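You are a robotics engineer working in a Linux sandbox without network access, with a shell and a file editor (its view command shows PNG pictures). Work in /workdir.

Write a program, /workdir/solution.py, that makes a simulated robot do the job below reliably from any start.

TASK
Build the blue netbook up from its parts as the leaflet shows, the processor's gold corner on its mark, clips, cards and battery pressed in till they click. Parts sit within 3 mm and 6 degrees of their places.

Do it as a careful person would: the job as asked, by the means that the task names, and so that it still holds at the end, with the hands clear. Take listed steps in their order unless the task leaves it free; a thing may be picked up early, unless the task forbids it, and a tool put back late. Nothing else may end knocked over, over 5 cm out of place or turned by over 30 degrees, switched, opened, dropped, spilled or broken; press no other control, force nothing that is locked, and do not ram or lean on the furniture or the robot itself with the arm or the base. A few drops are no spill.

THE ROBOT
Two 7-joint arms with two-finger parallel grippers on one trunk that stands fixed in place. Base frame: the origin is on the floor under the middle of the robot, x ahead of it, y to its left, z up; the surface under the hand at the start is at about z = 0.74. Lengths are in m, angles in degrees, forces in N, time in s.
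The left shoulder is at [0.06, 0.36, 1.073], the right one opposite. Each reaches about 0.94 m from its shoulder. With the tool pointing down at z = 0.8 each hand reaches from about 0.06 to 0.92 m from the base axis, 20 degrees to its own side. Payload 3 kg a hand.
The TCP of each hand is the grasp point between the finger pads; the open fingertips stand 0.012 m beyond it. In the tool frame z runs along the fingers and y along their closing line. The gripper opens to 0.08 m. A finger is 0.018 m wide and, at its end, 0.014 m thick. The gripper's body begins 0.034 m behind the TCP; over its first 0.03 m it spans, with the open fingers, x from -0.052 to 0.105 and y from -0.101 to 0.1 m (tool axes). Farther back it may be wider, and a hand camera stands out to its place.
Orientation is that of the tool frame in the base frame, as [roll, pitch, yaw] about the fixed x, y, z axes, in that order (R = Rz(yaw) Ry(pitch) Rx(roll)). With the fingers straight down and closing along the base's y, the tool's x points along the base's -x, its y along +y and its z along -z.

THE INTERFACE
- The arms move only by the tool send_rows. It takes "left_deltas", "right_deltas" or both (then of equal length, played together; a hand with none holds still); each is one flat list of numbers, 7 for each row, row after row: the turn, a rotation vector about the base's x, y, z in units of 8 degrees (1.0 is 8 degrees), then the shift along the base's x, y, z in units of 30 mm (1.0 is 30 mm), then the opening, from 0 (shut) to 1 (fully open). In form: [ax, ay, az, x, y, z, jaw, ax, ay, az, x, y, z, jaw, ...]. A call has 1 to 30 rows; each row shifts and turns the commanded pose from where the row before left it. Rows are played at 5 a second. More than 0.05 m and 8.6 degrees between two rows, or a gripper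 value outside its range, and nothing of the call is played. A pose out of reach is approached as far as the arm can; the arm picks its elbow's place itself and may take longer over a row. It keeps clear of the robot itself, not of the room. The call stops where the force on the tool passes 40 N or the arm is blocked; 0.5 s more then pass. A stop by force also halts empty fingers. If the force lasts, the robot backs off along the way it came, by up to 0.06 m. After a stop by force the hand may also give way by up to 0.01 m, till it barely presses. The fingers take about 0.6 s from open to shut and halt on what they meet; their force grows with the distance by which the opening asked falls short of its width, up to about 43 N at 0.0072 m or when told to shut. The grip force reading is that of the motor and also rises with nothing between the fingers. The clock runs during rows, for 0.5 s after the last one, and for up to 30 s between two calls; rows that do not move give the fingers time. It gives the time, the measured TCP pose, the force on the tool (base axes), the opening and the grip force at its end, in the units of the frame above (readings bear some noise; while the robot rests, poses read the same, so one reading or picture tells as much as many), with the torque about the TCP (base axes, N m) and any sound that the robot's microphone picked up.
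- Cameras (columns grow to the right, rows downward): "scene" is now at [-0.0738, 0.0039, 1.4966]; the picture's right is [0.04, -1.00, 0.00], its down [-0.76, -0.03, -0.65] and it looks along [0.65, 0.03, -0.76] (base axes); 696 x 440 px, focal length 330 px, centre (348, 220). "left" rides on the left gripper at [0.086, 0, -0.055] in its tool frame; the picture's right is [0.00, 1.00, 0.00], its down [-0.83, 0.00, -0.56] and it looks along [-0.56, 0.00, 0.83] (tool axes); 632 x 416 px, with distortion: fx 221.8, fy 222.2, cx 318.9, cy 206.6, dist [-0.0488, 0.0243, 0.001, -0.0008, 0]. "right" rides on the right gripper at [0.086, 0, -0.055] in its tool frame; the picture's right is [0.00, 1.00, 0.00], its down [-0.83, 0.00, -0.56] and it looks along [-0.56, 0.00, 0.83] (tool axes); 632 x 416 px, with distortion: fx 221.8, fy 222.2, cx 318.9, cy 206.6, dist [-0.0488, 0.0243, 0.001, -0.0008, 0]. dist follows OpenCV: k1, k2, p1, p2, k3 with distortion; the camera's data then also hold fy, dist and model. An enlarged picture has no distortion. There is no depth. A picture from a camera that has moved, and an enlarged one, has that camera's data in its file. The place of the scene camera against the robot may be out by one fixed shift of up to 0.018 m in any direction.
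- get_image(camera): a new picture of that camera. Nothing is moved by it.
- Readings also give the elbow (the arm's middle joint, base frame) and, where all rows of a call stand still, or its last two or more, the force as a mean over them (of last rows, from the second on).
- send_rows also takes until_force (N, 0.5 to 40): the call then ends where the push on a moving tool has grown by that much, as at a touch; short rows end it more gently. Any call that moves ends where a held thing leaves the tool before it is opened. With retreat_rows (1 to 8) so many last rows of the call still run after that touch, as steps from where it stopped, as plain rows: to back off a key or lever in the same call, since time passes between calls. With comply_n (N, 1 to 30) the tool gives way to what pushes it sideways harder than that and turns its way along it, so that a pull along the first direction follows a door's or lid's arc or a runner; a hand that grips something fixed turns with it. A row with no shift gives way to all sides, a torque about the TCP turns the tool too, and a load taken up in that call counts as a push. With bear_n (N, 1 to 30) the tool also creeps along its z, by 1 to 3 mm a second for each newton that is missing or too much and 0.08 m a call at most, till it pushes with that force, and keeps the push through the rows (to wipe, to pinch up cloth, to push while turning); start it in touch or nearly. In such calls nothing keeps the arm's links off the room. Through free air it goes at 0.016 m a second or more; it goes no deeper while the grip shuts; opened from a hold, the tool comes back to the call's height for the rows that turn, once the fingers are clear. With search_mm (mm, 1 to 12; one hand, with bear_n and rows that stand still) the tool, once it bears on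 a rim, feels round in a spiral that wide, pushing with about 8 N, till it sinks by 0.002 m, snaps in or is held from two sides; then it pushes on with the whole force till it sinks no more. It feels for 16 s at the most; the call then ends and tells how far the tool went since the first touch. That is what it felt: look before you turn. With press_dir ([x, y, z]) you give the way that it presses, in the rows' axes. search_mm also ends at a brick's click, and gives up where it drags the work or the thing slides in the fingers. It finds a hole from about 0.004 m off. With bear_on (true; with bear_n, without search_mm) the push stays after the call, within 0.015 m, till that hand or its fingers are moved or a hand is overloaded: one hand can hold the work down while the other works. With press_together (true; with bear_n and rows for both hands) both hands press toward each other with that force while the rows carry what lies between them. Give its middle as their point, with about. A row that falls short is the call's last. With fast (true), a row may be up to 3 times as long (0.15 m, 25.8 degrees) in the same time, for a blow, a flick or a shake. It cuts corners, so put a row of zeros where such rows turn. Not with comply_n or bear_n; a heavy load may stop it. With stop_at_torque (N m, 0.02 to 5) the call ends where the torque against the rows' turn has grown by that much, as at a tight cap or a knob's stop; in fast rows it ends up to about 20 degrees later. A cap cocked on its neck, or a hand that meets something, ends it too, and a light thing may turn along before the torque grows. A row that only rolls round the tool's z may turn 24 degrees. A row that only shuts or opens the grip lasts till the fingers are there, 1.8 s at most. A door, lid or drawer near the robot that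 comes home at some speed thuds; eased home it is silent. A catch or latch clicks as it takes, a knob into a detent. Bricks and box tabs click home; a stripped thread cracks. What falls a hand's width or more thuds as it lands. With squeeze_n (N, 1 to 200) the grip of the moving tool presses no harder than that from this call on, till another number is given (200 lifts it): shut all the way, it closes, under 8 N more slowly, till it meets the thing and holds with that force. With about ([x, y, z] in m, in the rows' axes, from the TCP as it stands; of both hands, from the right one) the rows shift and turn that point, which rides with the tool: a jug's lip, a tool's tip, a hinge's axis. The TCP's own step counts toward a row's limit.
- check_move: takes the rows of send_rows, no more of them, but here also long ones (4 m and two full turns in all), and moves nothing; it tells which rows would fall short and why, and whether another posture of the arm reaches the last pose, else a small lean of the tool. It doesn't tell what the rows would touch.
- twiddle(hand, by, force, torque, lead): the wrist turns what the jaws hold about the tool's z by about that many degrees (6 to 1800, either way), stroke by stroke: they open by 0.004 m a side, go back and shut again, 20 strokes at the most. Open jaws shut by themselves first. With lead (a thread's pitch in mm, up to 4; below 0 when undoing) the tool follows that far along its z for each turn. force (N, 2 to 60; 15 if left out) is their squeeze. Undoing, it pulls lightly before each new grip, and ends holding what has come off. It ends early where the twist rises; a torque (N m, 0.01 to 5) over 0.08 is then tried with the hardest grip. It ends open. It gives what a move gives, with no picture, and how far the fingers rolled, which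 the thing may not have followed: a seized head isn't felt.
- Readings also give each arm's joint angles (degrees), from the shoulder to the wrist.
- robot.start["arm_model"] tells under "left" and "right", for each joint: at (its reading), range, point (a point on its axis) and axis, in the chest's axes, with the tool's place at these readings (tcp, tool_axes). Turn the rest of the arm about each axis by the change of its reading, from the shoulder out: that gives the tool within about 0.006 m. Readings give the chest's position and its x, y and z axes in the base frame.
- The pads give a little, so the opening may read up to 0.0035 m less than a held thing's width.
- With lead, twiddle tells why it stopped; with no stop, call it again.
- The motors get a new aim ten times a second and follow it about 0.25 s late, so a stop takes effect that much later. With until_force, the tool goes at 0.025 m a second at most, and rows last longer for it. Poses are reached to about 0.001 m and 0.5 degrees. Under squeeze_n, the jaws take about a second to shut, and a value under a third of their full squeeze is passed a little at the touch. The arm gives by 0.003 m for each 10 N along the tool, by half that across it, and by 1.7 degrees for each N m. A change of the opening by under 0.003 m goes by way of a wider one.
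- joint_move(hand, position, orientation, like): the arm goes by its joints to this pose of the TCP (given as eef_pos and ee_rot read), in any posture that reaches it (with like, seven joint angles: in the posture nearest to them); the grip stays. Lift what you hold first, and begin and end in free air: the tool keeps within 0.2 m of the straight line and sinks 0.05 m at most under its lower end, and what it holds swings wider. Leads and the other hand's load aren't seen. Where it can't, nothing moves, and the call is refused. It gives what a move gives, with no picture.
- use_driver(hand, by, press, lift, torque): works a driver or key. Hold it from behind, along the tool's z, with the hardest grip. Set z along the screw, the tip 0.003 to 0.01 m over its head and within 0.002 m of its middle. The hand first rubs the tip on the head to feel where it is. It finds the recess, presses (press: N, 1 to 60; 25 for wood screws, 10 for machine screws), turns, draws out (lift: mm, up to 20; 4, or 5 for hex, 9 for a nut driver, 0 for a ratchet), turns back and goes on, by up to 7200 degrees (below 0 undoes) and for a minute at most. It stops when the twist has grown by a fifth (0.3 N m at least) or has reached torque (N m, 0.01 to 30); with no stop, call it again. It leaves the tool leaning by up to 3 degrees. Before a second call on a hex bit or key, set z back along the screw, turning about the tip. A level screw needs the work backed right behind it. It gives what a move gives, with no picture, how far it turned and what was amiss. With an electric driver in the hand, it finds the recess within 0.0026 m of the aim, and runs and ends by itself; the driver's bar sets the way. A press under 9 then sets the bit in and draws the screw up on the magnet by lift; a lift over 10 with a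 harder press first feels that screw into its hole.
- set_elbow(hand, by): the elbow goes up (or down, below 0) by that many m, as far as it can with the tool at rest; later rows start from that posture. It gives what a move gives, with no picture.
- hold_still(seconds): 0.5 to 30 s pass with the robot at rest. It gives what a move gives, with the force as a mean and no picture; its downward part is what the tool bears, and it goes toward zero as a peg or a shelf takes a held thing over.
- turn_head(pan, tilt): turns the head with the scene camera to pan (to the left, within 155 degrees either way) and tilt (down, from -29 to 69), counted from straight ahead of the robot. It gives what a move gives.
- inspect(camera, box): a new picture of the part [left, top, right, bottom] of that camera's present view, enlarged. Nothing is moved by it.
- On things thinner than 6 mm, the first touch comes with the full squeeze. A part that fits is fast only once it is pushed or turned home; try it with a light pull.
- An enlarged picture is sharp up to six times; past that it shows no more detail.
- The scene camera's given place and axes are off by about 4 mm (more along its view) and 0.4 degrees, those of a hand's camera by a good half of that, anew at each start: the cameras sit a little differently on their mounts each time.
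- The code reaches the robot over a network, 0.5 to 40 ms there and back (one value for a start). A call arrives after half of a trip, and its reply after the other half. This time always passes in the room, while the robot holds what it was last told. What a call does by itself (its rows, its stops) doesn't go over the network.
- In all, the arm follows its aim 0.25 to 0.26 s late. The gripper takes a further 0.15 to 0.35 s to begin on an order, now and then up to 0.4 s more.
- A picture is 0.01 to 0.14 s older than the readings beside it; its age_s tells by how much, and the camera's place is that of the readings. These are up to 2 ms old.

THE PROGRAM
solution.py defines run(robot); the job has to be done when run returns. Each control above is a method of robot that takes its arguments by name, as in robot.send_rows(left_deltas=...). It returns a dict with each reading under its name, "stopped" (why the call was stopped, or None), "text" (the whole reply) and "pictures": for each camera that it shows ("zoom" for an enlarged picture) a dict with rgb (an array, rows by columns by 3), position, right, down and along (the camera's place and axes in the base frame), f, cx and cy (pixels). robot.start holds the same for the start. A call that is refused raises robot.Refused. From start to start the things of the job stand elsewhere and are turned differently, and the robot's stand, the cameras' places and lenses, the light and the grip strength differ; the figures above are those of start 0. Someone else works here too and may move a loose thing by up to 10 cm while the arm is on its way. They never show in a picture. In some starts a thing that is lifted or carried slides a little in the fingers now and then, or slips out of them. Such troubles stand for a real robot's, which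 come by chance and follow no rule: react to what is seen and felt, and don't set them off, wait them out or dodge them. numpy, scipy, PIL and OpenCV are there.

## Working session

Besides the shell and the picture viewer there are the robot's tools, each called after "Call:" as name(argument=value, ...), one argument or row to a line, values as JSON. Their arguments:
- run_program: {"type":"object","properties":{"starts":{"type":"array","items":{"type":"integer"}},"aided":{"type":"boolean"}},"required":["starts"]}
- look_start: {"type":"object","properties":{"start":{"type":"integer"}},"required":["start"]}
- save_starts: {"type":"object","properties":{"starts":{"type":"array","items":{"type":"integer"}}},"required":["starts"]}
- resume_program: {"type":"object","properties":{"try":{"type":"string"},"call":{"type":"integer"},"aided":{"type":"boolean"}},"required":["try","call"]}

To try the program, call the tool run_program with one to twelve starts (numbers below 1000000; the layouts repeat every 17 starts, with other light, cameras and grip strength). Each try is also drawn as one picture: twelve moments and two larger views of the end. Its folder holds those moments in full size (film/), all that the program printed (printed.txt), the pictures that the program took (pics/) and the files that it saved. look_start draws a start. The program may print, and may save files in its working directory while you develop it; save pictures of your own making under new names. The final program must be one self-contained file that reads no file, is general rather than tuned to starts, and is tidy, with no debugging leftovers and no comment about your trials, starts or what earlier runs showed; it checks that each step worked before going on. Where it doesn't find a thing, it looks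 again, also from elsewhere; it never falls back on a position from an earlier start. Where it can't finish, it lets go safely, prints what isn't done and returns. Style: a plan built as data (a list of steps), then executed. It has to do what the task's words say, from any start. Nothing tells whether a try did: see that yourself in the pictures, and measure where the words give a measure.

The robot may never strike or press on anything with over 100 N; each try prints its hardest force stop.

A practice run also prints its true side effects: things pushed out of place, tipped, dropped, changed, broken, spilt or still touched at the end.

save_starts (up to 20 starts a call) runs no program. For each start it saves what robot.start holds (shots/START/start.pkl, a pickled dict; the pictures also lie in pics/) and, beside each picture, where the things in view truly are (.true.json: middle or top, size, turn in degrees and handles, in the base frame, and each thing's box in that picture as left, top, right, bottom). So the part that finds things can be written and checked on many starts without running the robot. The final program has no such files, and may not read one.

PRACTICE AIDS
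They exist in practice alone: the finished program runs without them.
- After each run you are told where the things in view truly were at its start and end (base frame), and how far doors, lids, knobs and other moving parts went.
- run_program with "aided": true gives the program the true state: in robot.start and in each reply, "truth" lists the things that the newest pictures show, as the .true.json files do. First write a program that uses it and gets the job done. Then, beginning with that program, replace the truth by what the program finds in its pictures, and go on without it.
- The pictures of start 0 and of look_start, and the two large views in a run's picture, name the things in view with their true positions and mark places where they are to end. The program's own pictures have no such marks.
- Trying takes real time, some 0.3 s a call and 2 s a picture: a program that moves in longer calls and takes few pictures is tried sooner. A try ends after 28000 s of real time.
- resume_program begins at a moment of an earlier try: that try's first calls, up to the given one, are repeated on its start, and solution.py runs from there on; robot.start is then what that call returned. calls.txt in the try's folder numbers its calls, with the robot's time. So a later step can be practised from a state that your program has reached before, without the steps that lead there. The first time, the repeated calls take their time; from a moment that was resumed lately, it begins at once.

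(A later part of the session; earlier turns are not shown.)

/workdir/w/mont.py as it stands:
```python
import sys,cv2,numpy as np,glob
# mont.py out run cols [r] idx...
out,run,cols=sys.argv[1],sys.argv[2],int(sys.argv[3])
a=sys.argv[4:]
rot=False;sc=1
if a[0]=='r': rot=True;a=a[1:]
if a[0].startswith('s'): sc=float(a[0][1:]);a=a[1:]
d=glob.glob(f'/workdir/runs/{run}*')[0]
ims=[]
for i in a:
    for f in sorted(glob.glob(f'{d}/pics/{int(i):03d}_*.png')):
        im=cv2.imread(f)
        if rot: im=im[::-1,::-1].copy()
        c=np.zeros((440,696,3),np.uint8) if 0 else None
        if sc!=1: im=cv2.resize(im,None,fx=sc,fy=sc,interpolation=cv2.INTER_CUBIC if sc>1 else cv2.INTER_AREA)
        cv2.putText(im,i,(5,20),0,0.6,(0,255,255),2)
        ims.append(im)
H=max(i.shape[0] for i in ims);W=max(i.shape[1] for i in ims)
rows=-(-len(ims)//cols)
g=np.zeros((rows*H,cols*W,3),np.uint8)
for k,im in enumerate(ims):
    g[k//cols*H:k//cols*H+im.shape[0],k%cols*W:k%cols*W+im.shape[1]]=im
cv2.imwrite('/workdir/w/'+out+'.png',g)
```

```bash
cd /workdir; cut -c1-110 runs/004_start0/printed.txt | grep -v zoom; python3 w/mont.py a 004 3 r 5 6 7 8 9 10; python3 w/mont.py b 004 3 r 14 15 16 17 18 19;  python3 w/mont.py c 004 3 r 23 24 25 26 27 28
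```

```text
1 right move err mm [-0.2  0.7 -0.5] deg [ 0.1 -0.   0. ] F [0.1, -0.1, 0.1] w 0.0803 None
2 left move err mm [ 0.2  0.9 -0. ] deg [ 0.08 -0.05  0.04] F [-0.5, -0.1, 0.0] w 0.08 None
3 left move err mm [ 0.2 -0.9  0.1] deg [ 0.08 -0.05  0.04] F [0.0, 0.6, 0.2] w 0.08 None
11 left move err mm [ 0.4  0.3 -0.3] deg [-0.36  0.03 -0.2 ] F [0.9, -1.1, 0.4] w 0.08 None
12 left move err mm [ 0.2  0.4 -0.4] deg [ 0.18  0.1  -0.2 ] F [0.0, 0.0, -0.4] w 0.08 None
20 left move err mm [-0.8 -0.5  1.5] deg [-0.44 -0.13  0.38] F [-0.1, -0.5, 0.0] w 0.08 None
21 left move err mm [ 0.   0.3 -0.7] deg [ 0.09 -0.06 -0.08] F [-0.1, -0.9, -0.3] w 0.08 None
29 left move err mm [-50.5  10.7   0.7] deg [ -4.27  -6.74 -10.09] F [0.4, 0.1, 0.5] w 0.08 None
30 left move err mm [-50.   10.5   2.1] deg [ -4.39  -6.93 -10.14] F [-0.8, 0.0, 3.5] w 0.08 None
36 left move err mm [-1.   1.1 -0.7] deg [0.1  0.05 0.13] F [1.1, -0.6, 0.2] w 0.08 None
37 left move err mm [-0.   0.4  0.1] deg [0.19 0.15 0.15] F [-1.1, -0.1, 0.6] w 0.08 None
43 left move err mm [-1.4 -3.7 -1.8] deg [-0.25 -0.95  0.27] F [-0.1, -0.3, -0.3] w 0.08 None
44 left move err mm [-2.6 -4.1 -0.7] deg [-0.17 -0.75  0.21] F [0.4, 0.3, 0.0] w 0.08 None
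48 left move err mm [-0.3  0.9  0.6] deg [ 0.29 -0.15  0.18] F [-0.5, -0.4, -0.3] w 0.08 None
49 left move err mm [-0.4 -0.3 -0.2] deg [-0.19 -0.15 -0.35] F [0.1, 0.2, -0.1] w 0.08 None
53 left move err mm [ 0.9 -1.   0.6] deg [0.33 0.35 0.17] F [0.4, -0.4, 0.0] w 0.08 None
54 left move err mm [-0.1  0.1 -0.7] deg [-0.17 -0.15  0.21] F [0.3, 0.1, 0.3] w 0.08 None
57 left move err mm [1.8 0.5 0. ] deg [ 0.09 -0.15 -0.06] F [-0.6, 0.1, 0.1] w 0.08 None
58 left move err mm [-0.5  0.3  0.3] deg [-0.   -0.05  0.  ] F [0.6, 0.7, 0.4] w 0.08 None
61 left move err mm [-0.7  0.3  0.7] deg [ 0.16  0.07 -0.06] F [-0.2, 0.6, -0.3] w 0.08 None
62 left move err mm [-0.7 -0.5 -0.6] deg [-0.34  0.06 -0.2 ] F [0.9, 0.7, 0.5] w 0.08 None
65 left move err mm [0.3 0.7 0.2] deg [0.1 0.  0.2] F [0.0, 0.3, -0.4] w 0.08 None
66 right move err mm [-2.3  0.8 -1.1] deg [ 0.06 -0.08 -0.16] F [-0.1, -0.6, 0.3] w 0.0803 None
67 right move err mm [ 1.4 -1.1  0.5] deg [ 0.06 -0.08  0.34] F [0.2, 0.3, 0.1] w 0.0803 None
75 right move err mm [ 0.7 -1.1  0.7] deg [ 0.19 -0.03 -0.43] F [0.8, -0.6, -0.6] w 0.0803 None
76 right move err mm [ 0.3 -0.2  0.2] deg [-0.4   0.01  0.06] F [-0.2, -0.8, 0.5] w 0.0803 None
84 right move err mm [ 0.4  0.1 -0.1] deg [-0.07  0.23  0.17] F [-0.6, -0.7, 0.9] w 0.0803 None
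85 right move err mm [-0.8 -0.2 -0.1] deg [-0.06  0.23  0.07] F [0.7, -0.2, -0.4] w 0.0803 None
93 right move err mm [-30.3  -7.    2.3] deg [ 3.72 -5.77  7.12] F [1.2, -0.1, -0.7] w 0.0803 None
94 right move err mm [-30.2  -7.    2.4] deg [ 3.74 -5.87  7.22] F [-0.5, 0.1, 0.2] w 0.0803 None
97 right move err mm [ 0.8  0.6 -0.5] deg [-0.14 -0.14 -0.27] F [-0.4, -0.1, -0.6] w 0.0803 None
98 right move err mm [0.9 0.7 0.5] deg [-0.08  0.37  0.21] F [-0.1, 0.1, 0.7] w 0.0803 None
101 right move err mm [-1.1 -0.4 -0.7] deg [-0.  -0.1 -0.1] F [-0.3, -0.3, 0.8] w 0.0803 None
```

View /workdir/w/a.png

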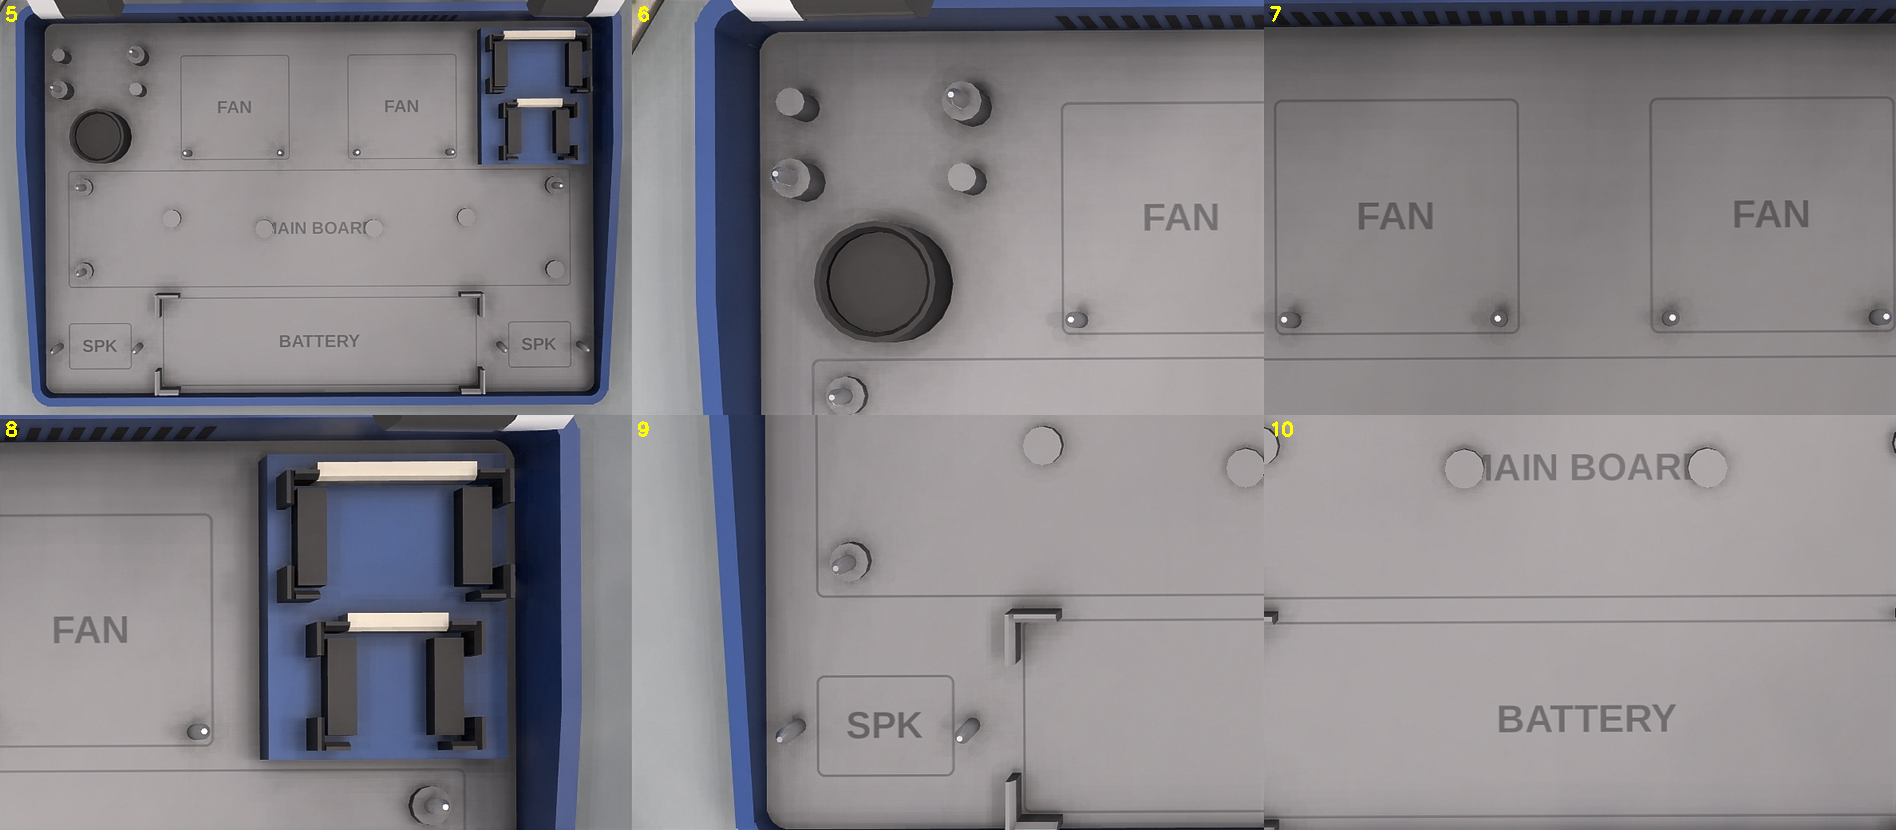

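View /workdir/w/b.png

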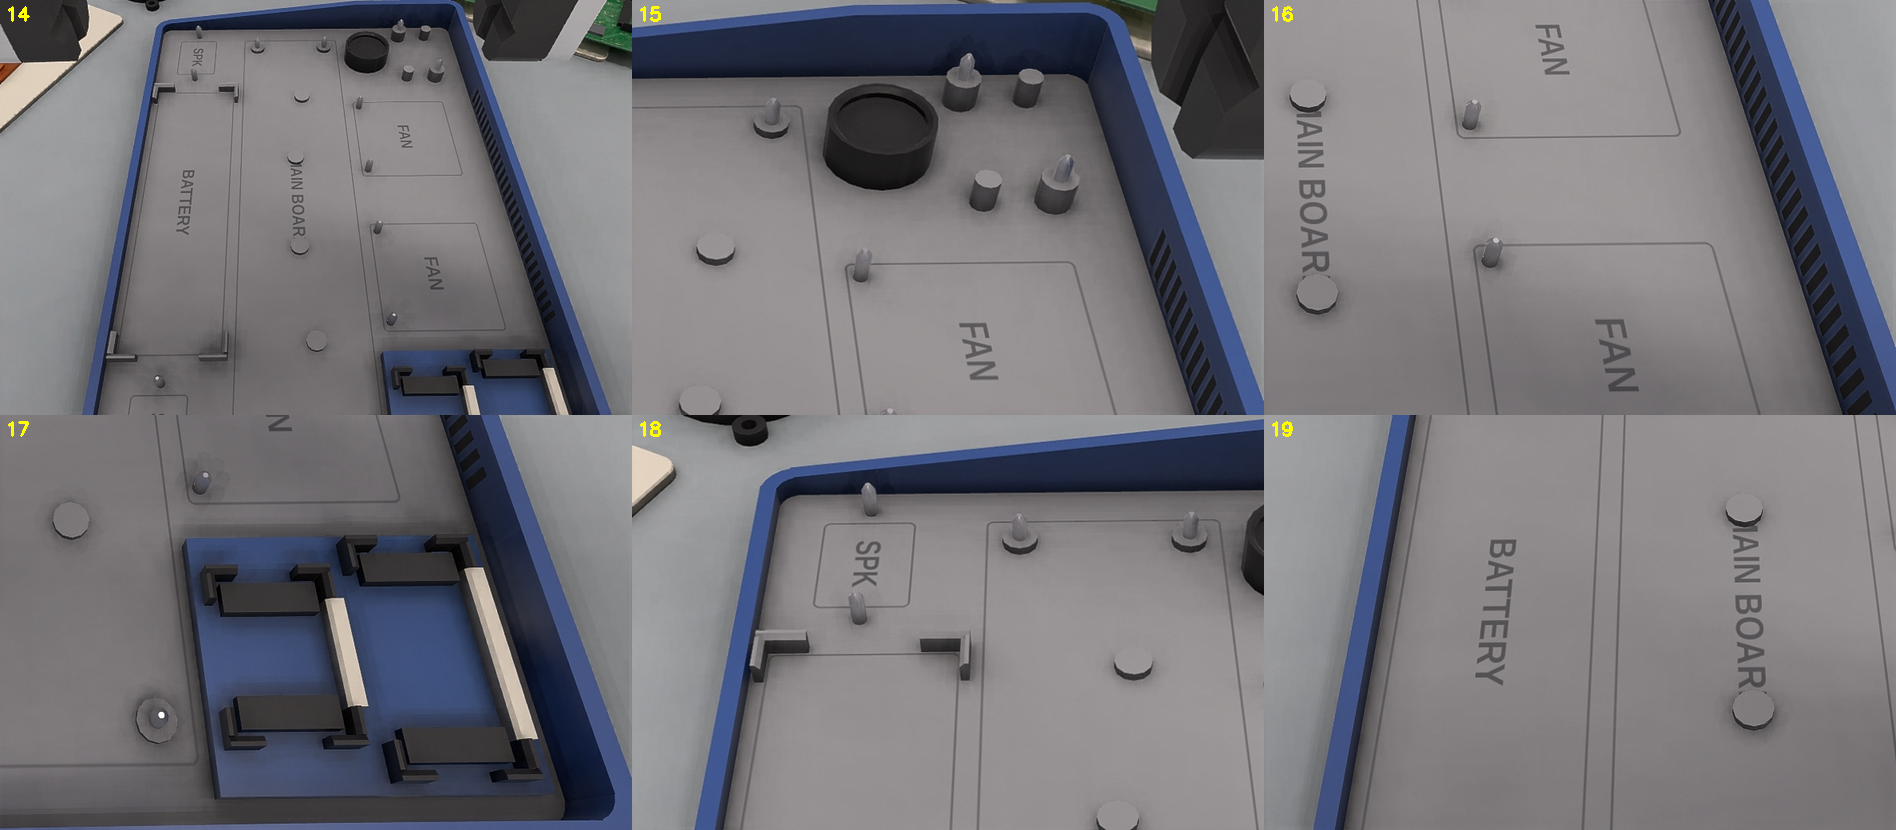

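View /workdir/w/c.png

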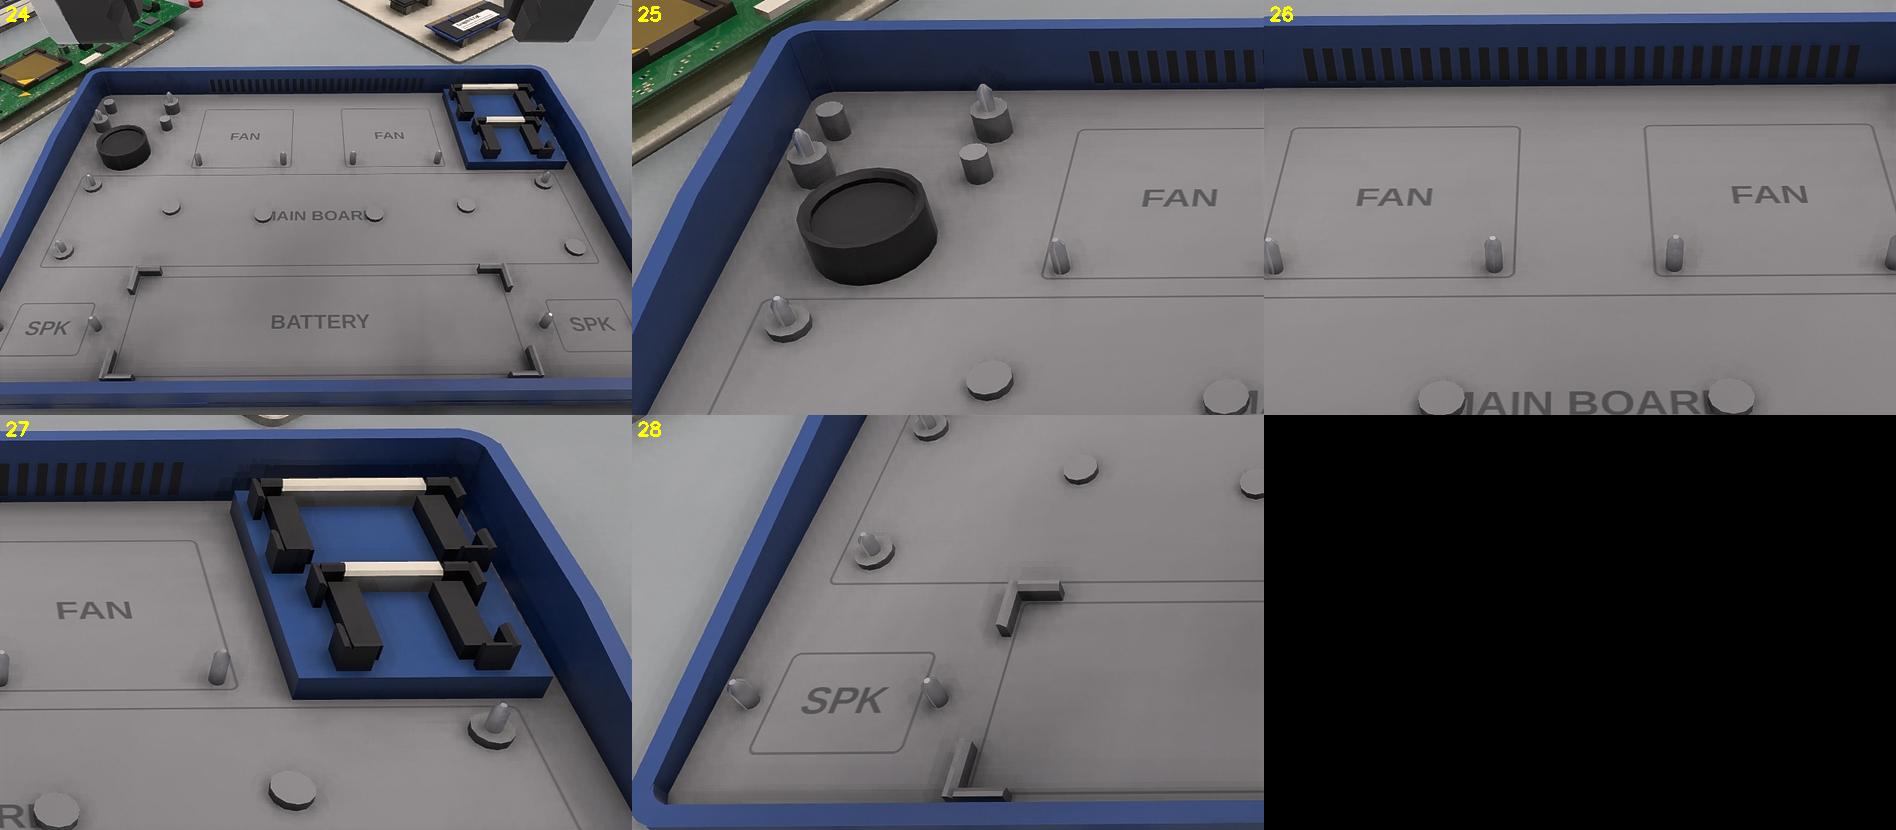

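```bash
cd /workdir; python3 w/mont.py a 004 3 r 32 33 34 39 40 41 31 38 42; python3 w/mont.py b 004 3 r 45 46 47 50 51 52 55 56 59 60 63 64;  python3 w/mont.py c 004 3 r 69 70 71 72 73 74 68 95 96; python3 w/mont.py d 004 3 r 78 79 80 81 82 83 87 88 90 91 99 100
```

```text
(no output)
```

View /workdir/w/a.png

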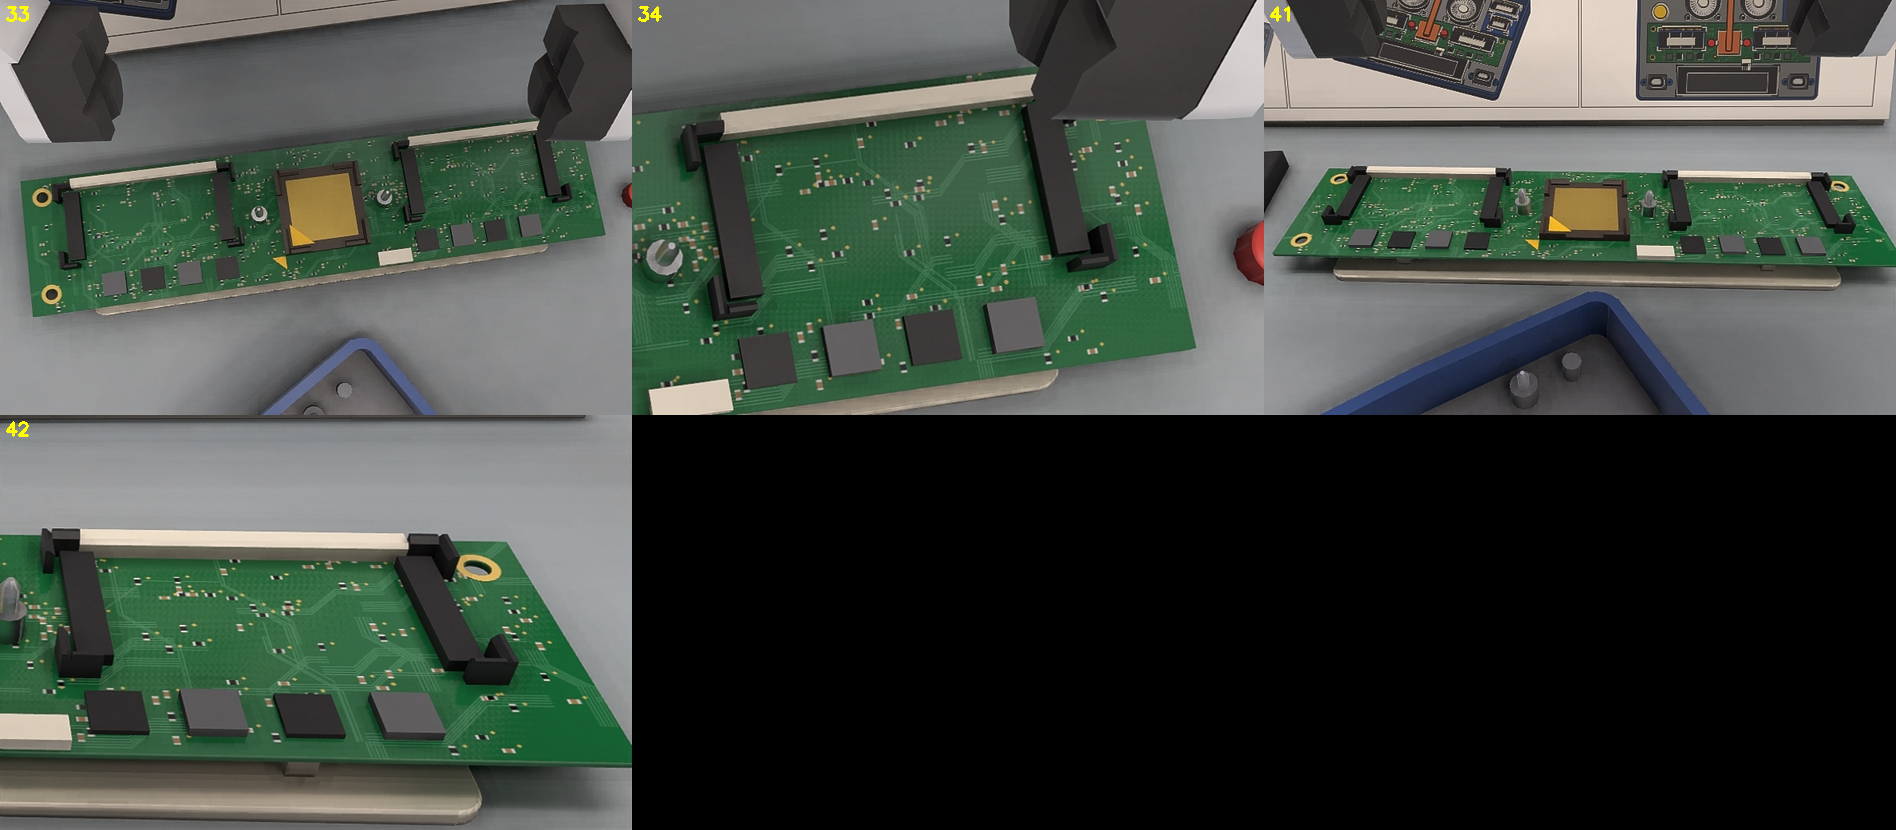

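View /workdir/w/b.png

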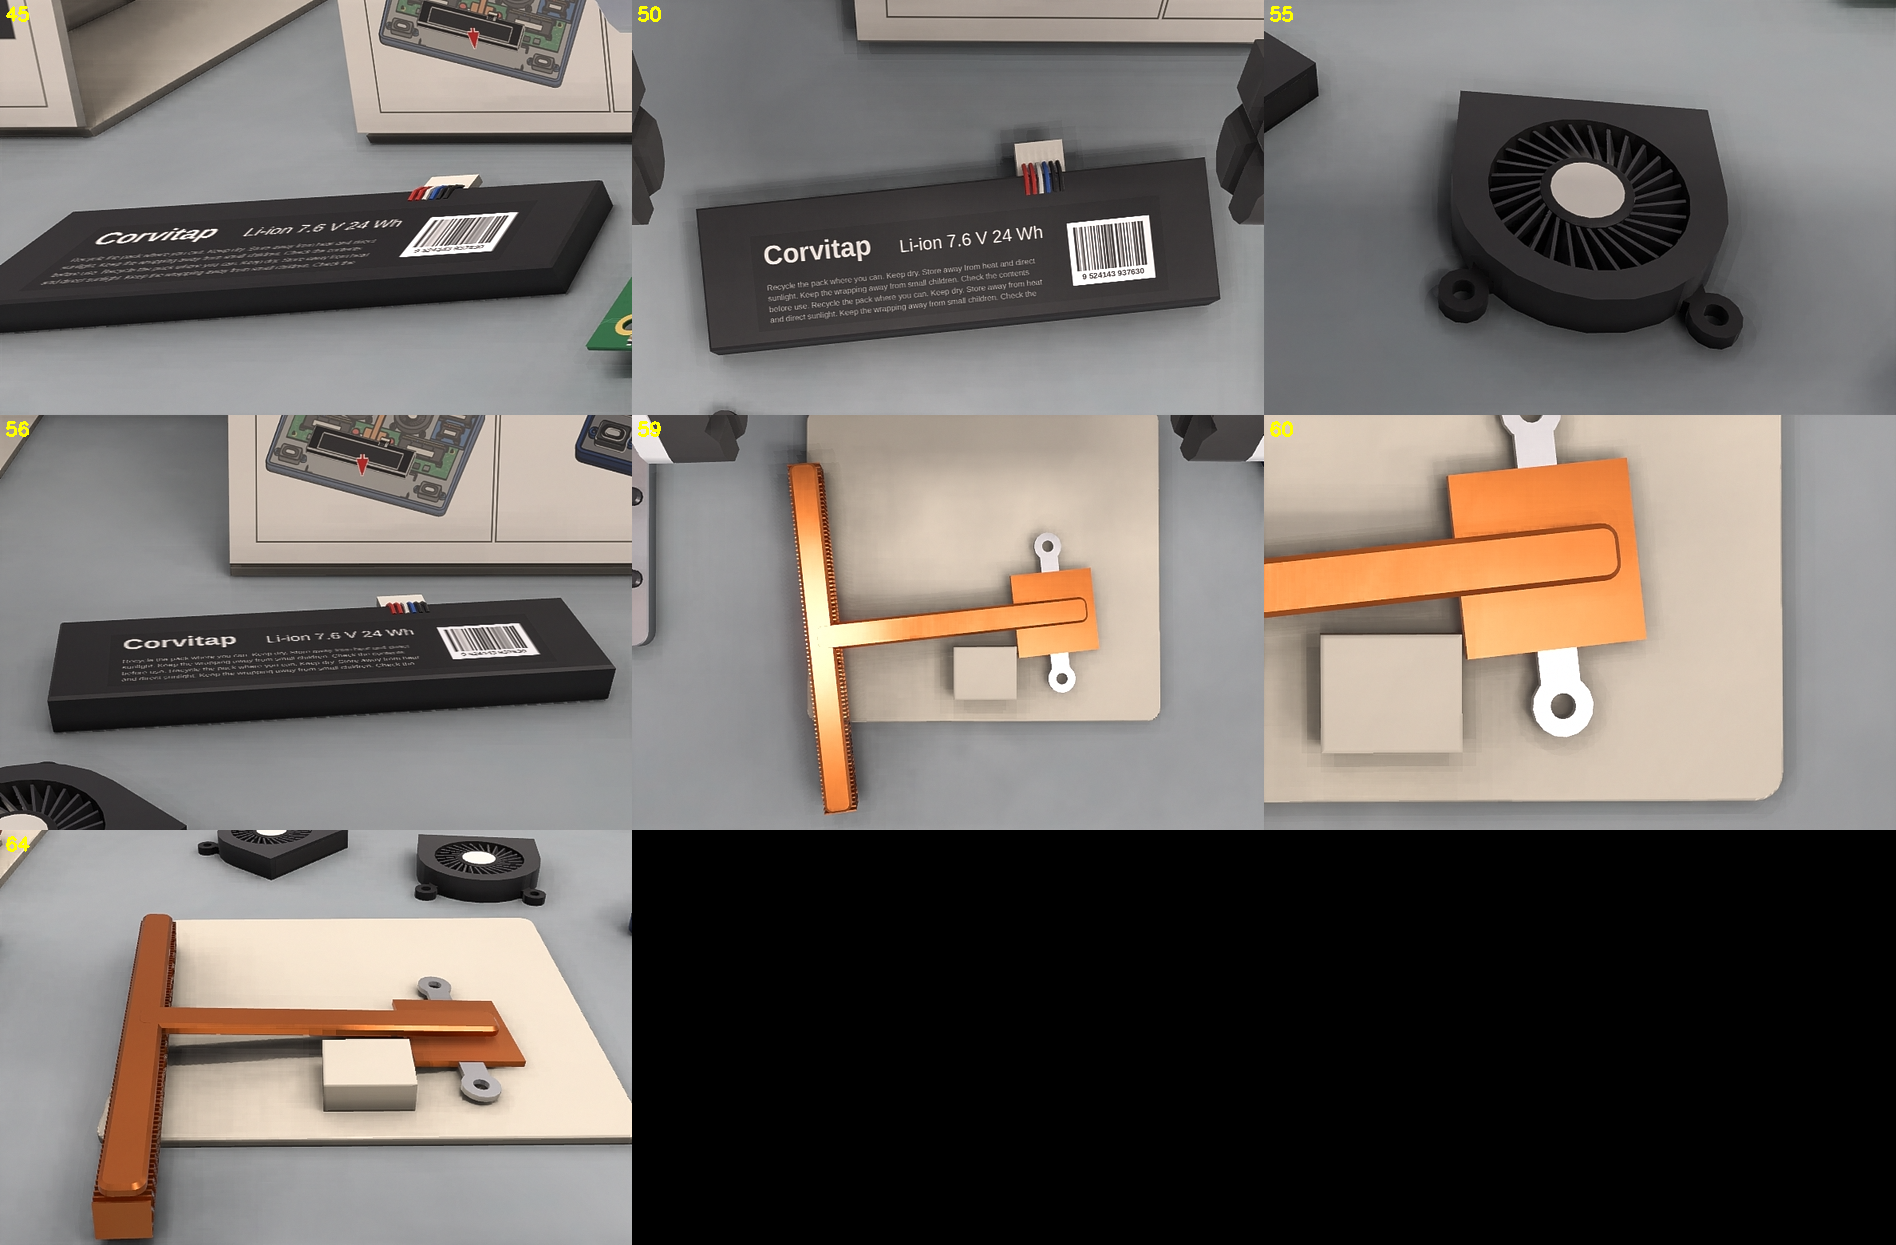

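View /workdir/w/c.png

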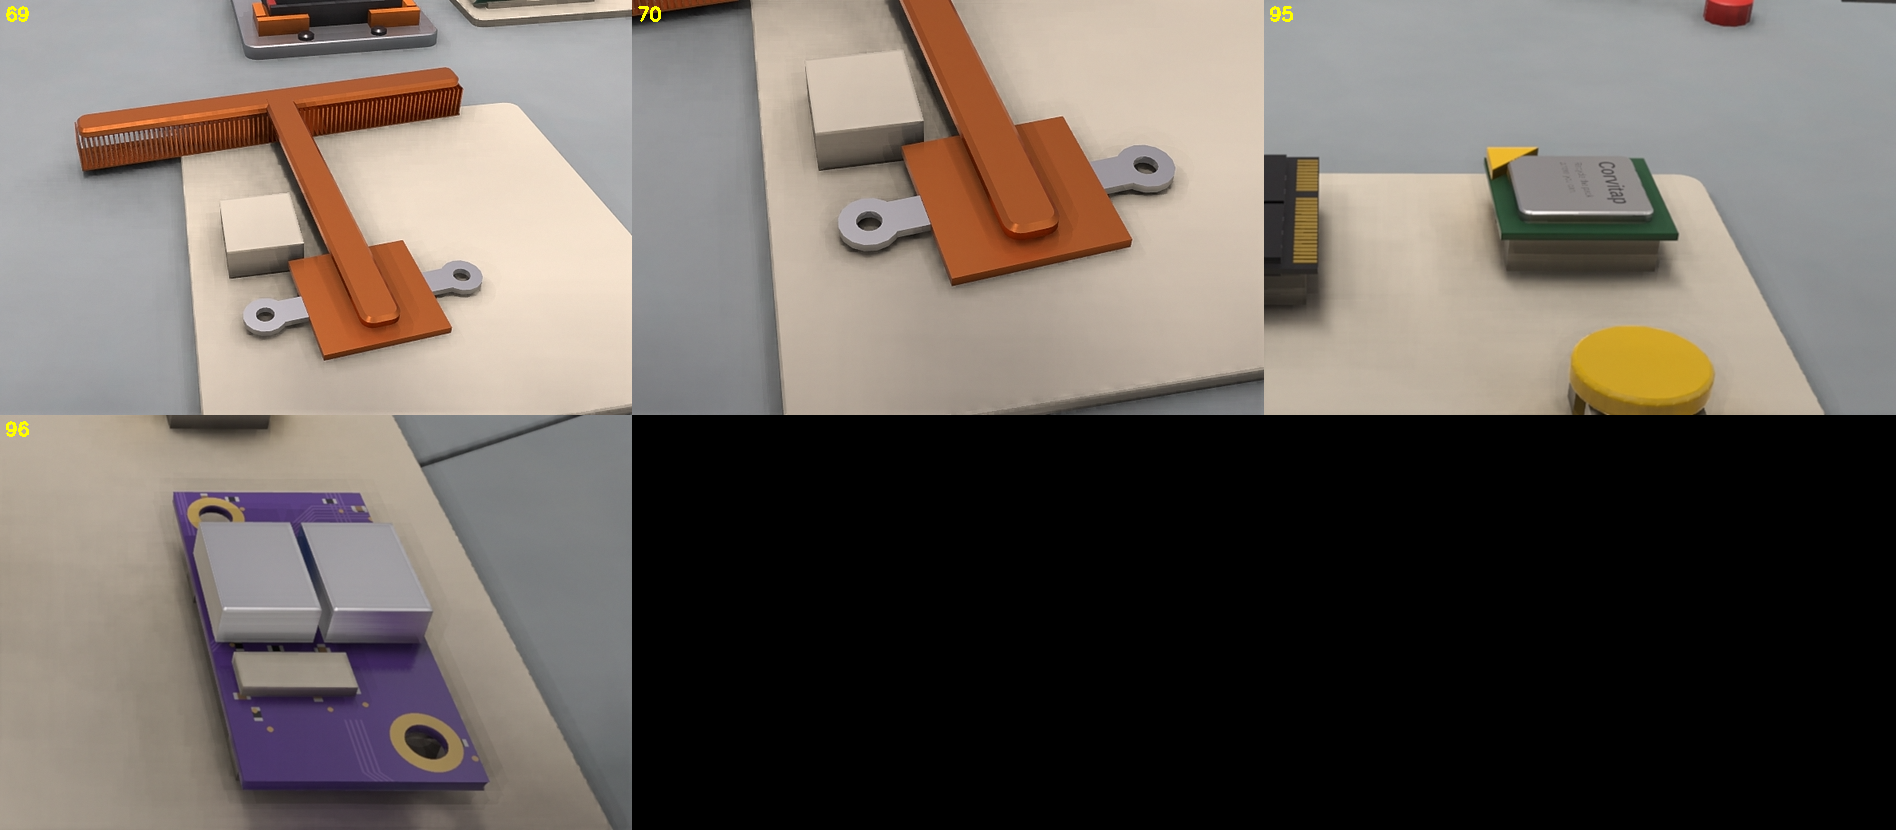

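View /workdir/w/d.png

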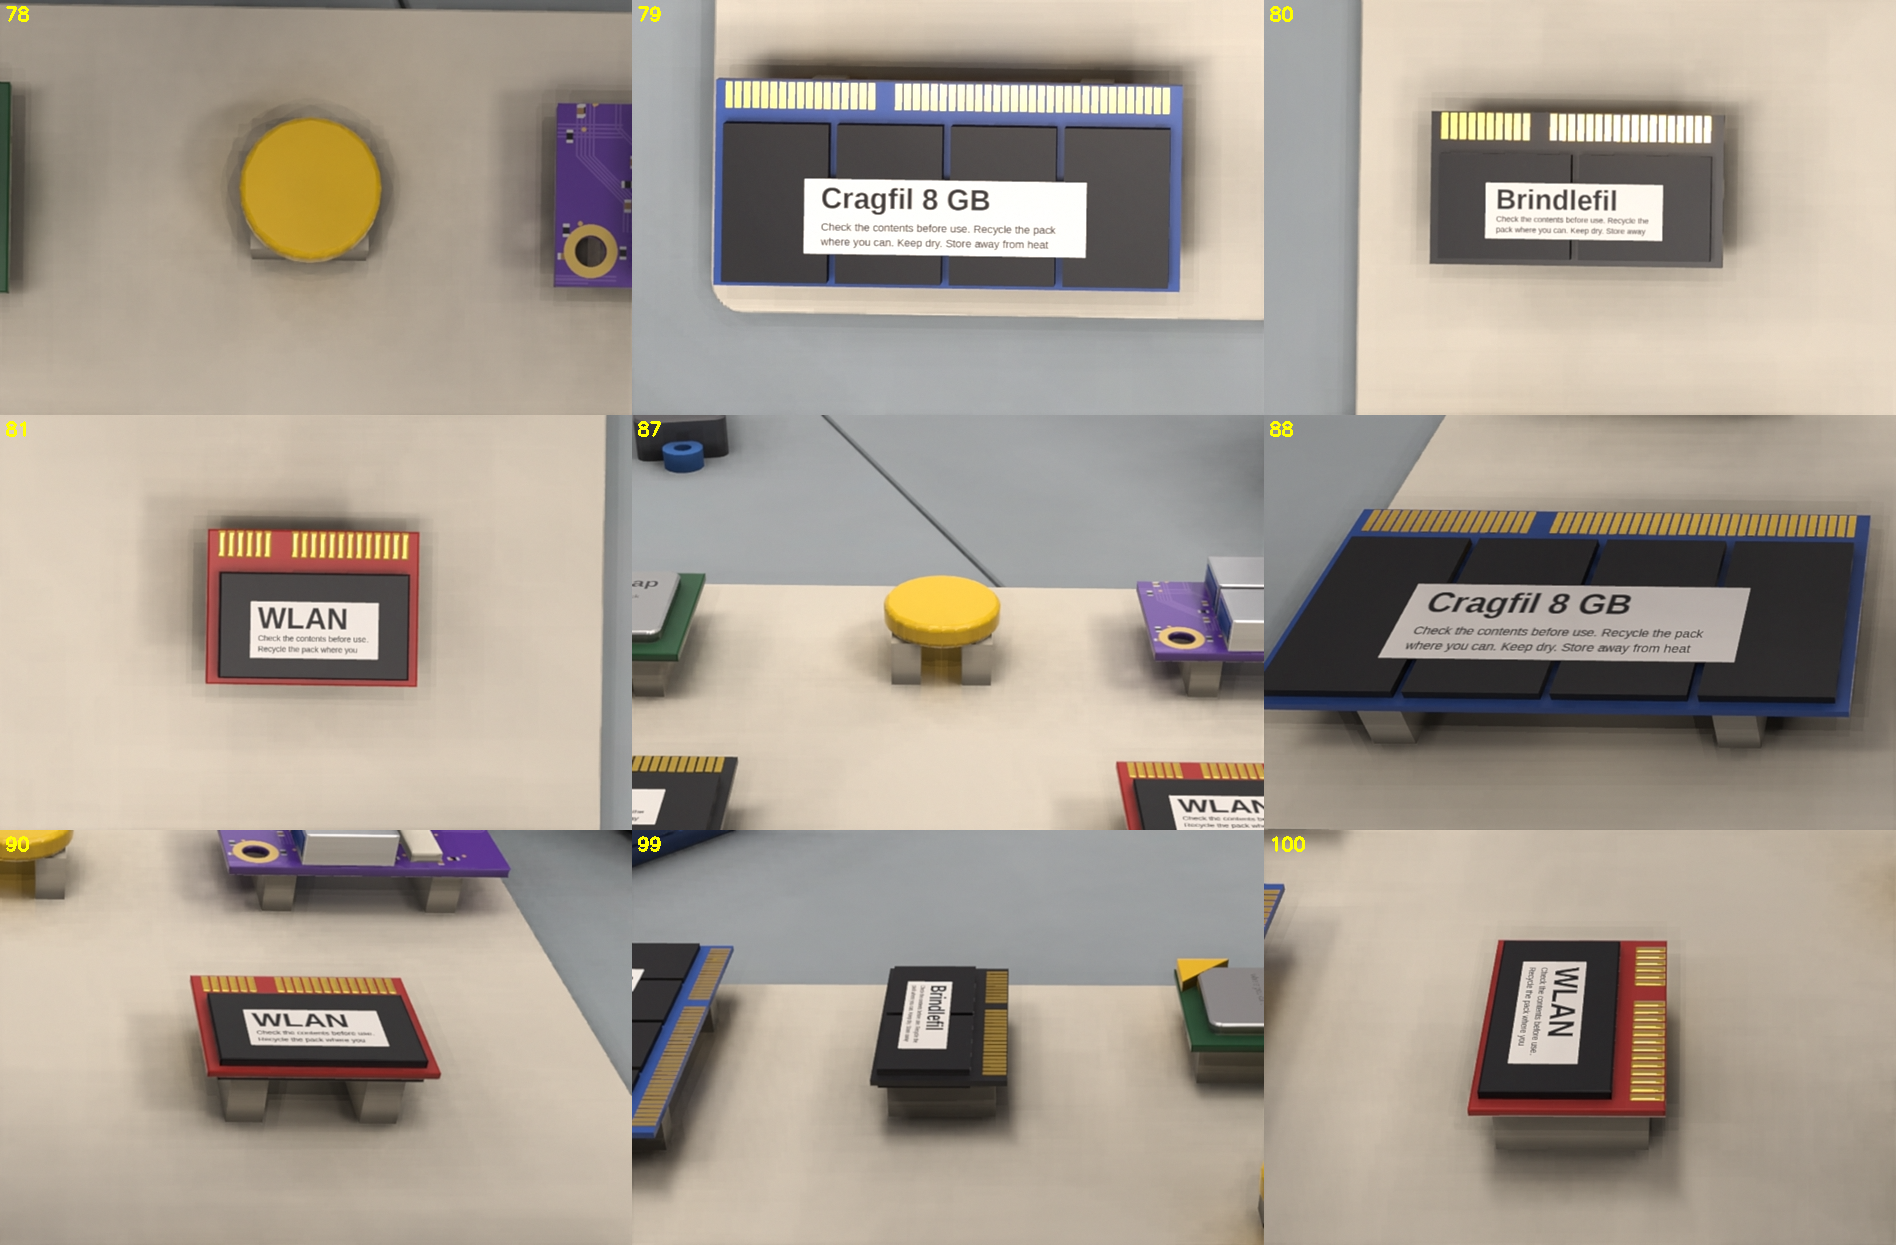

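```bash
cd /workdir; ls runs/004_start0/pics/*.png | xargs -n1 basename | tr '\n' ' '; cat runs/004_start0/calls.txt | head -45 | tr '\n' ';'; python3 w/mont.py a 004 3 r 35 36 37 43 44 48 49 54 76 77 103 104 107 108 86
```

```text
000_left.png 000_right.png 000_scene.png 005_zoom.png 006_zoom.png 007_zoom.png 008_zoom.png 009_zoom.png 010_zoom.png 011_zoom.png 014_zoom.png 015_zoom.png 016_zoom.png 017_zoom.png 018_zoom.png 019_zoom.png 020_zoom.png 024_zoom.png 025_zoom.png 026_zoom.png 027_zoom.png 028_zoom.png 029_zoom.png 030_zoom.png 033_zoom.png 034_zoom.png 035_zoom.png 036_zoom.png 037_zoom.png 041_zoom.png 042_zoom.png 043_zoom.png 044_zoom.png 045_zoom.png 048_zoom.png 049_zoom.png 050_zoom.png 054_zoom.png 055_zoom.png 056_zoom.png 059_zoom.png 060_zoom.png 064_zoom.png 065_zoom.png 069_zoom.png 070_zoom.png 075_zoom.png 076_zoom.png 077_zoom.png 078_zoom.png 079_zoom.png 080_zoom.png 081_zoom.png 084_zoom.png 085_zoom.png 086_zoom.png 087_zoom.png 088_zoom.png 089_zoom.png 090_zoom.png 094_zoom.png 095_zoom.png 096_zoom.png 097_zoom.png 098_zoom.png 099_zoom.png 100_zoom.png 103_zoom.png 104_zoom.png 108_zoom.png 109_zoom.png 1 2.0 s send_rows;2 4.5 s send_rows;3 5.4 s send_rows;4 5.4 s inspect;5 5.4 s inspect;6 5.5 s inspect;7 5.5 s inspect;8 5.5 s inspect;9 5.5 s inspect;10 5.5 s inspect;11 8.6 s send_rows;12 9.6 s send_rows;13 9.6 s inspect;14 9.6 s inspect;15 9.6 s inspect;16 9.6 s inspect;17 9.6 s inspect;18 9.6 s inspect;19 9.6 s inspect;20 12.8 s send_rows;21 13.7 s send_rows;22 13.7 s inspect;23 13.7 s inspect;24 13.7 s inspect;25 13.7 s inspect;26 13.7 s inspect;27 13.8 s inspect;28 13.8 s inspect;29 16.5 s send_rows;30 17.4 s send_rows;31 17.4 s inspect;32 17.4 s inspect;33 17.4 s inspect;34 17.5 s inspect;35 17.5 s inspect;36 19.8 s send_rows;37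 20.7 s send_rows;38 20.7 s inspect;39 20.7 s inspect;40 20.7 s inspect;41 20.8 s inspect;42 20.8 s inspect;43 23.1 s send_rows;44 23.8 s send_rows;45 23.8 s inspect;
```

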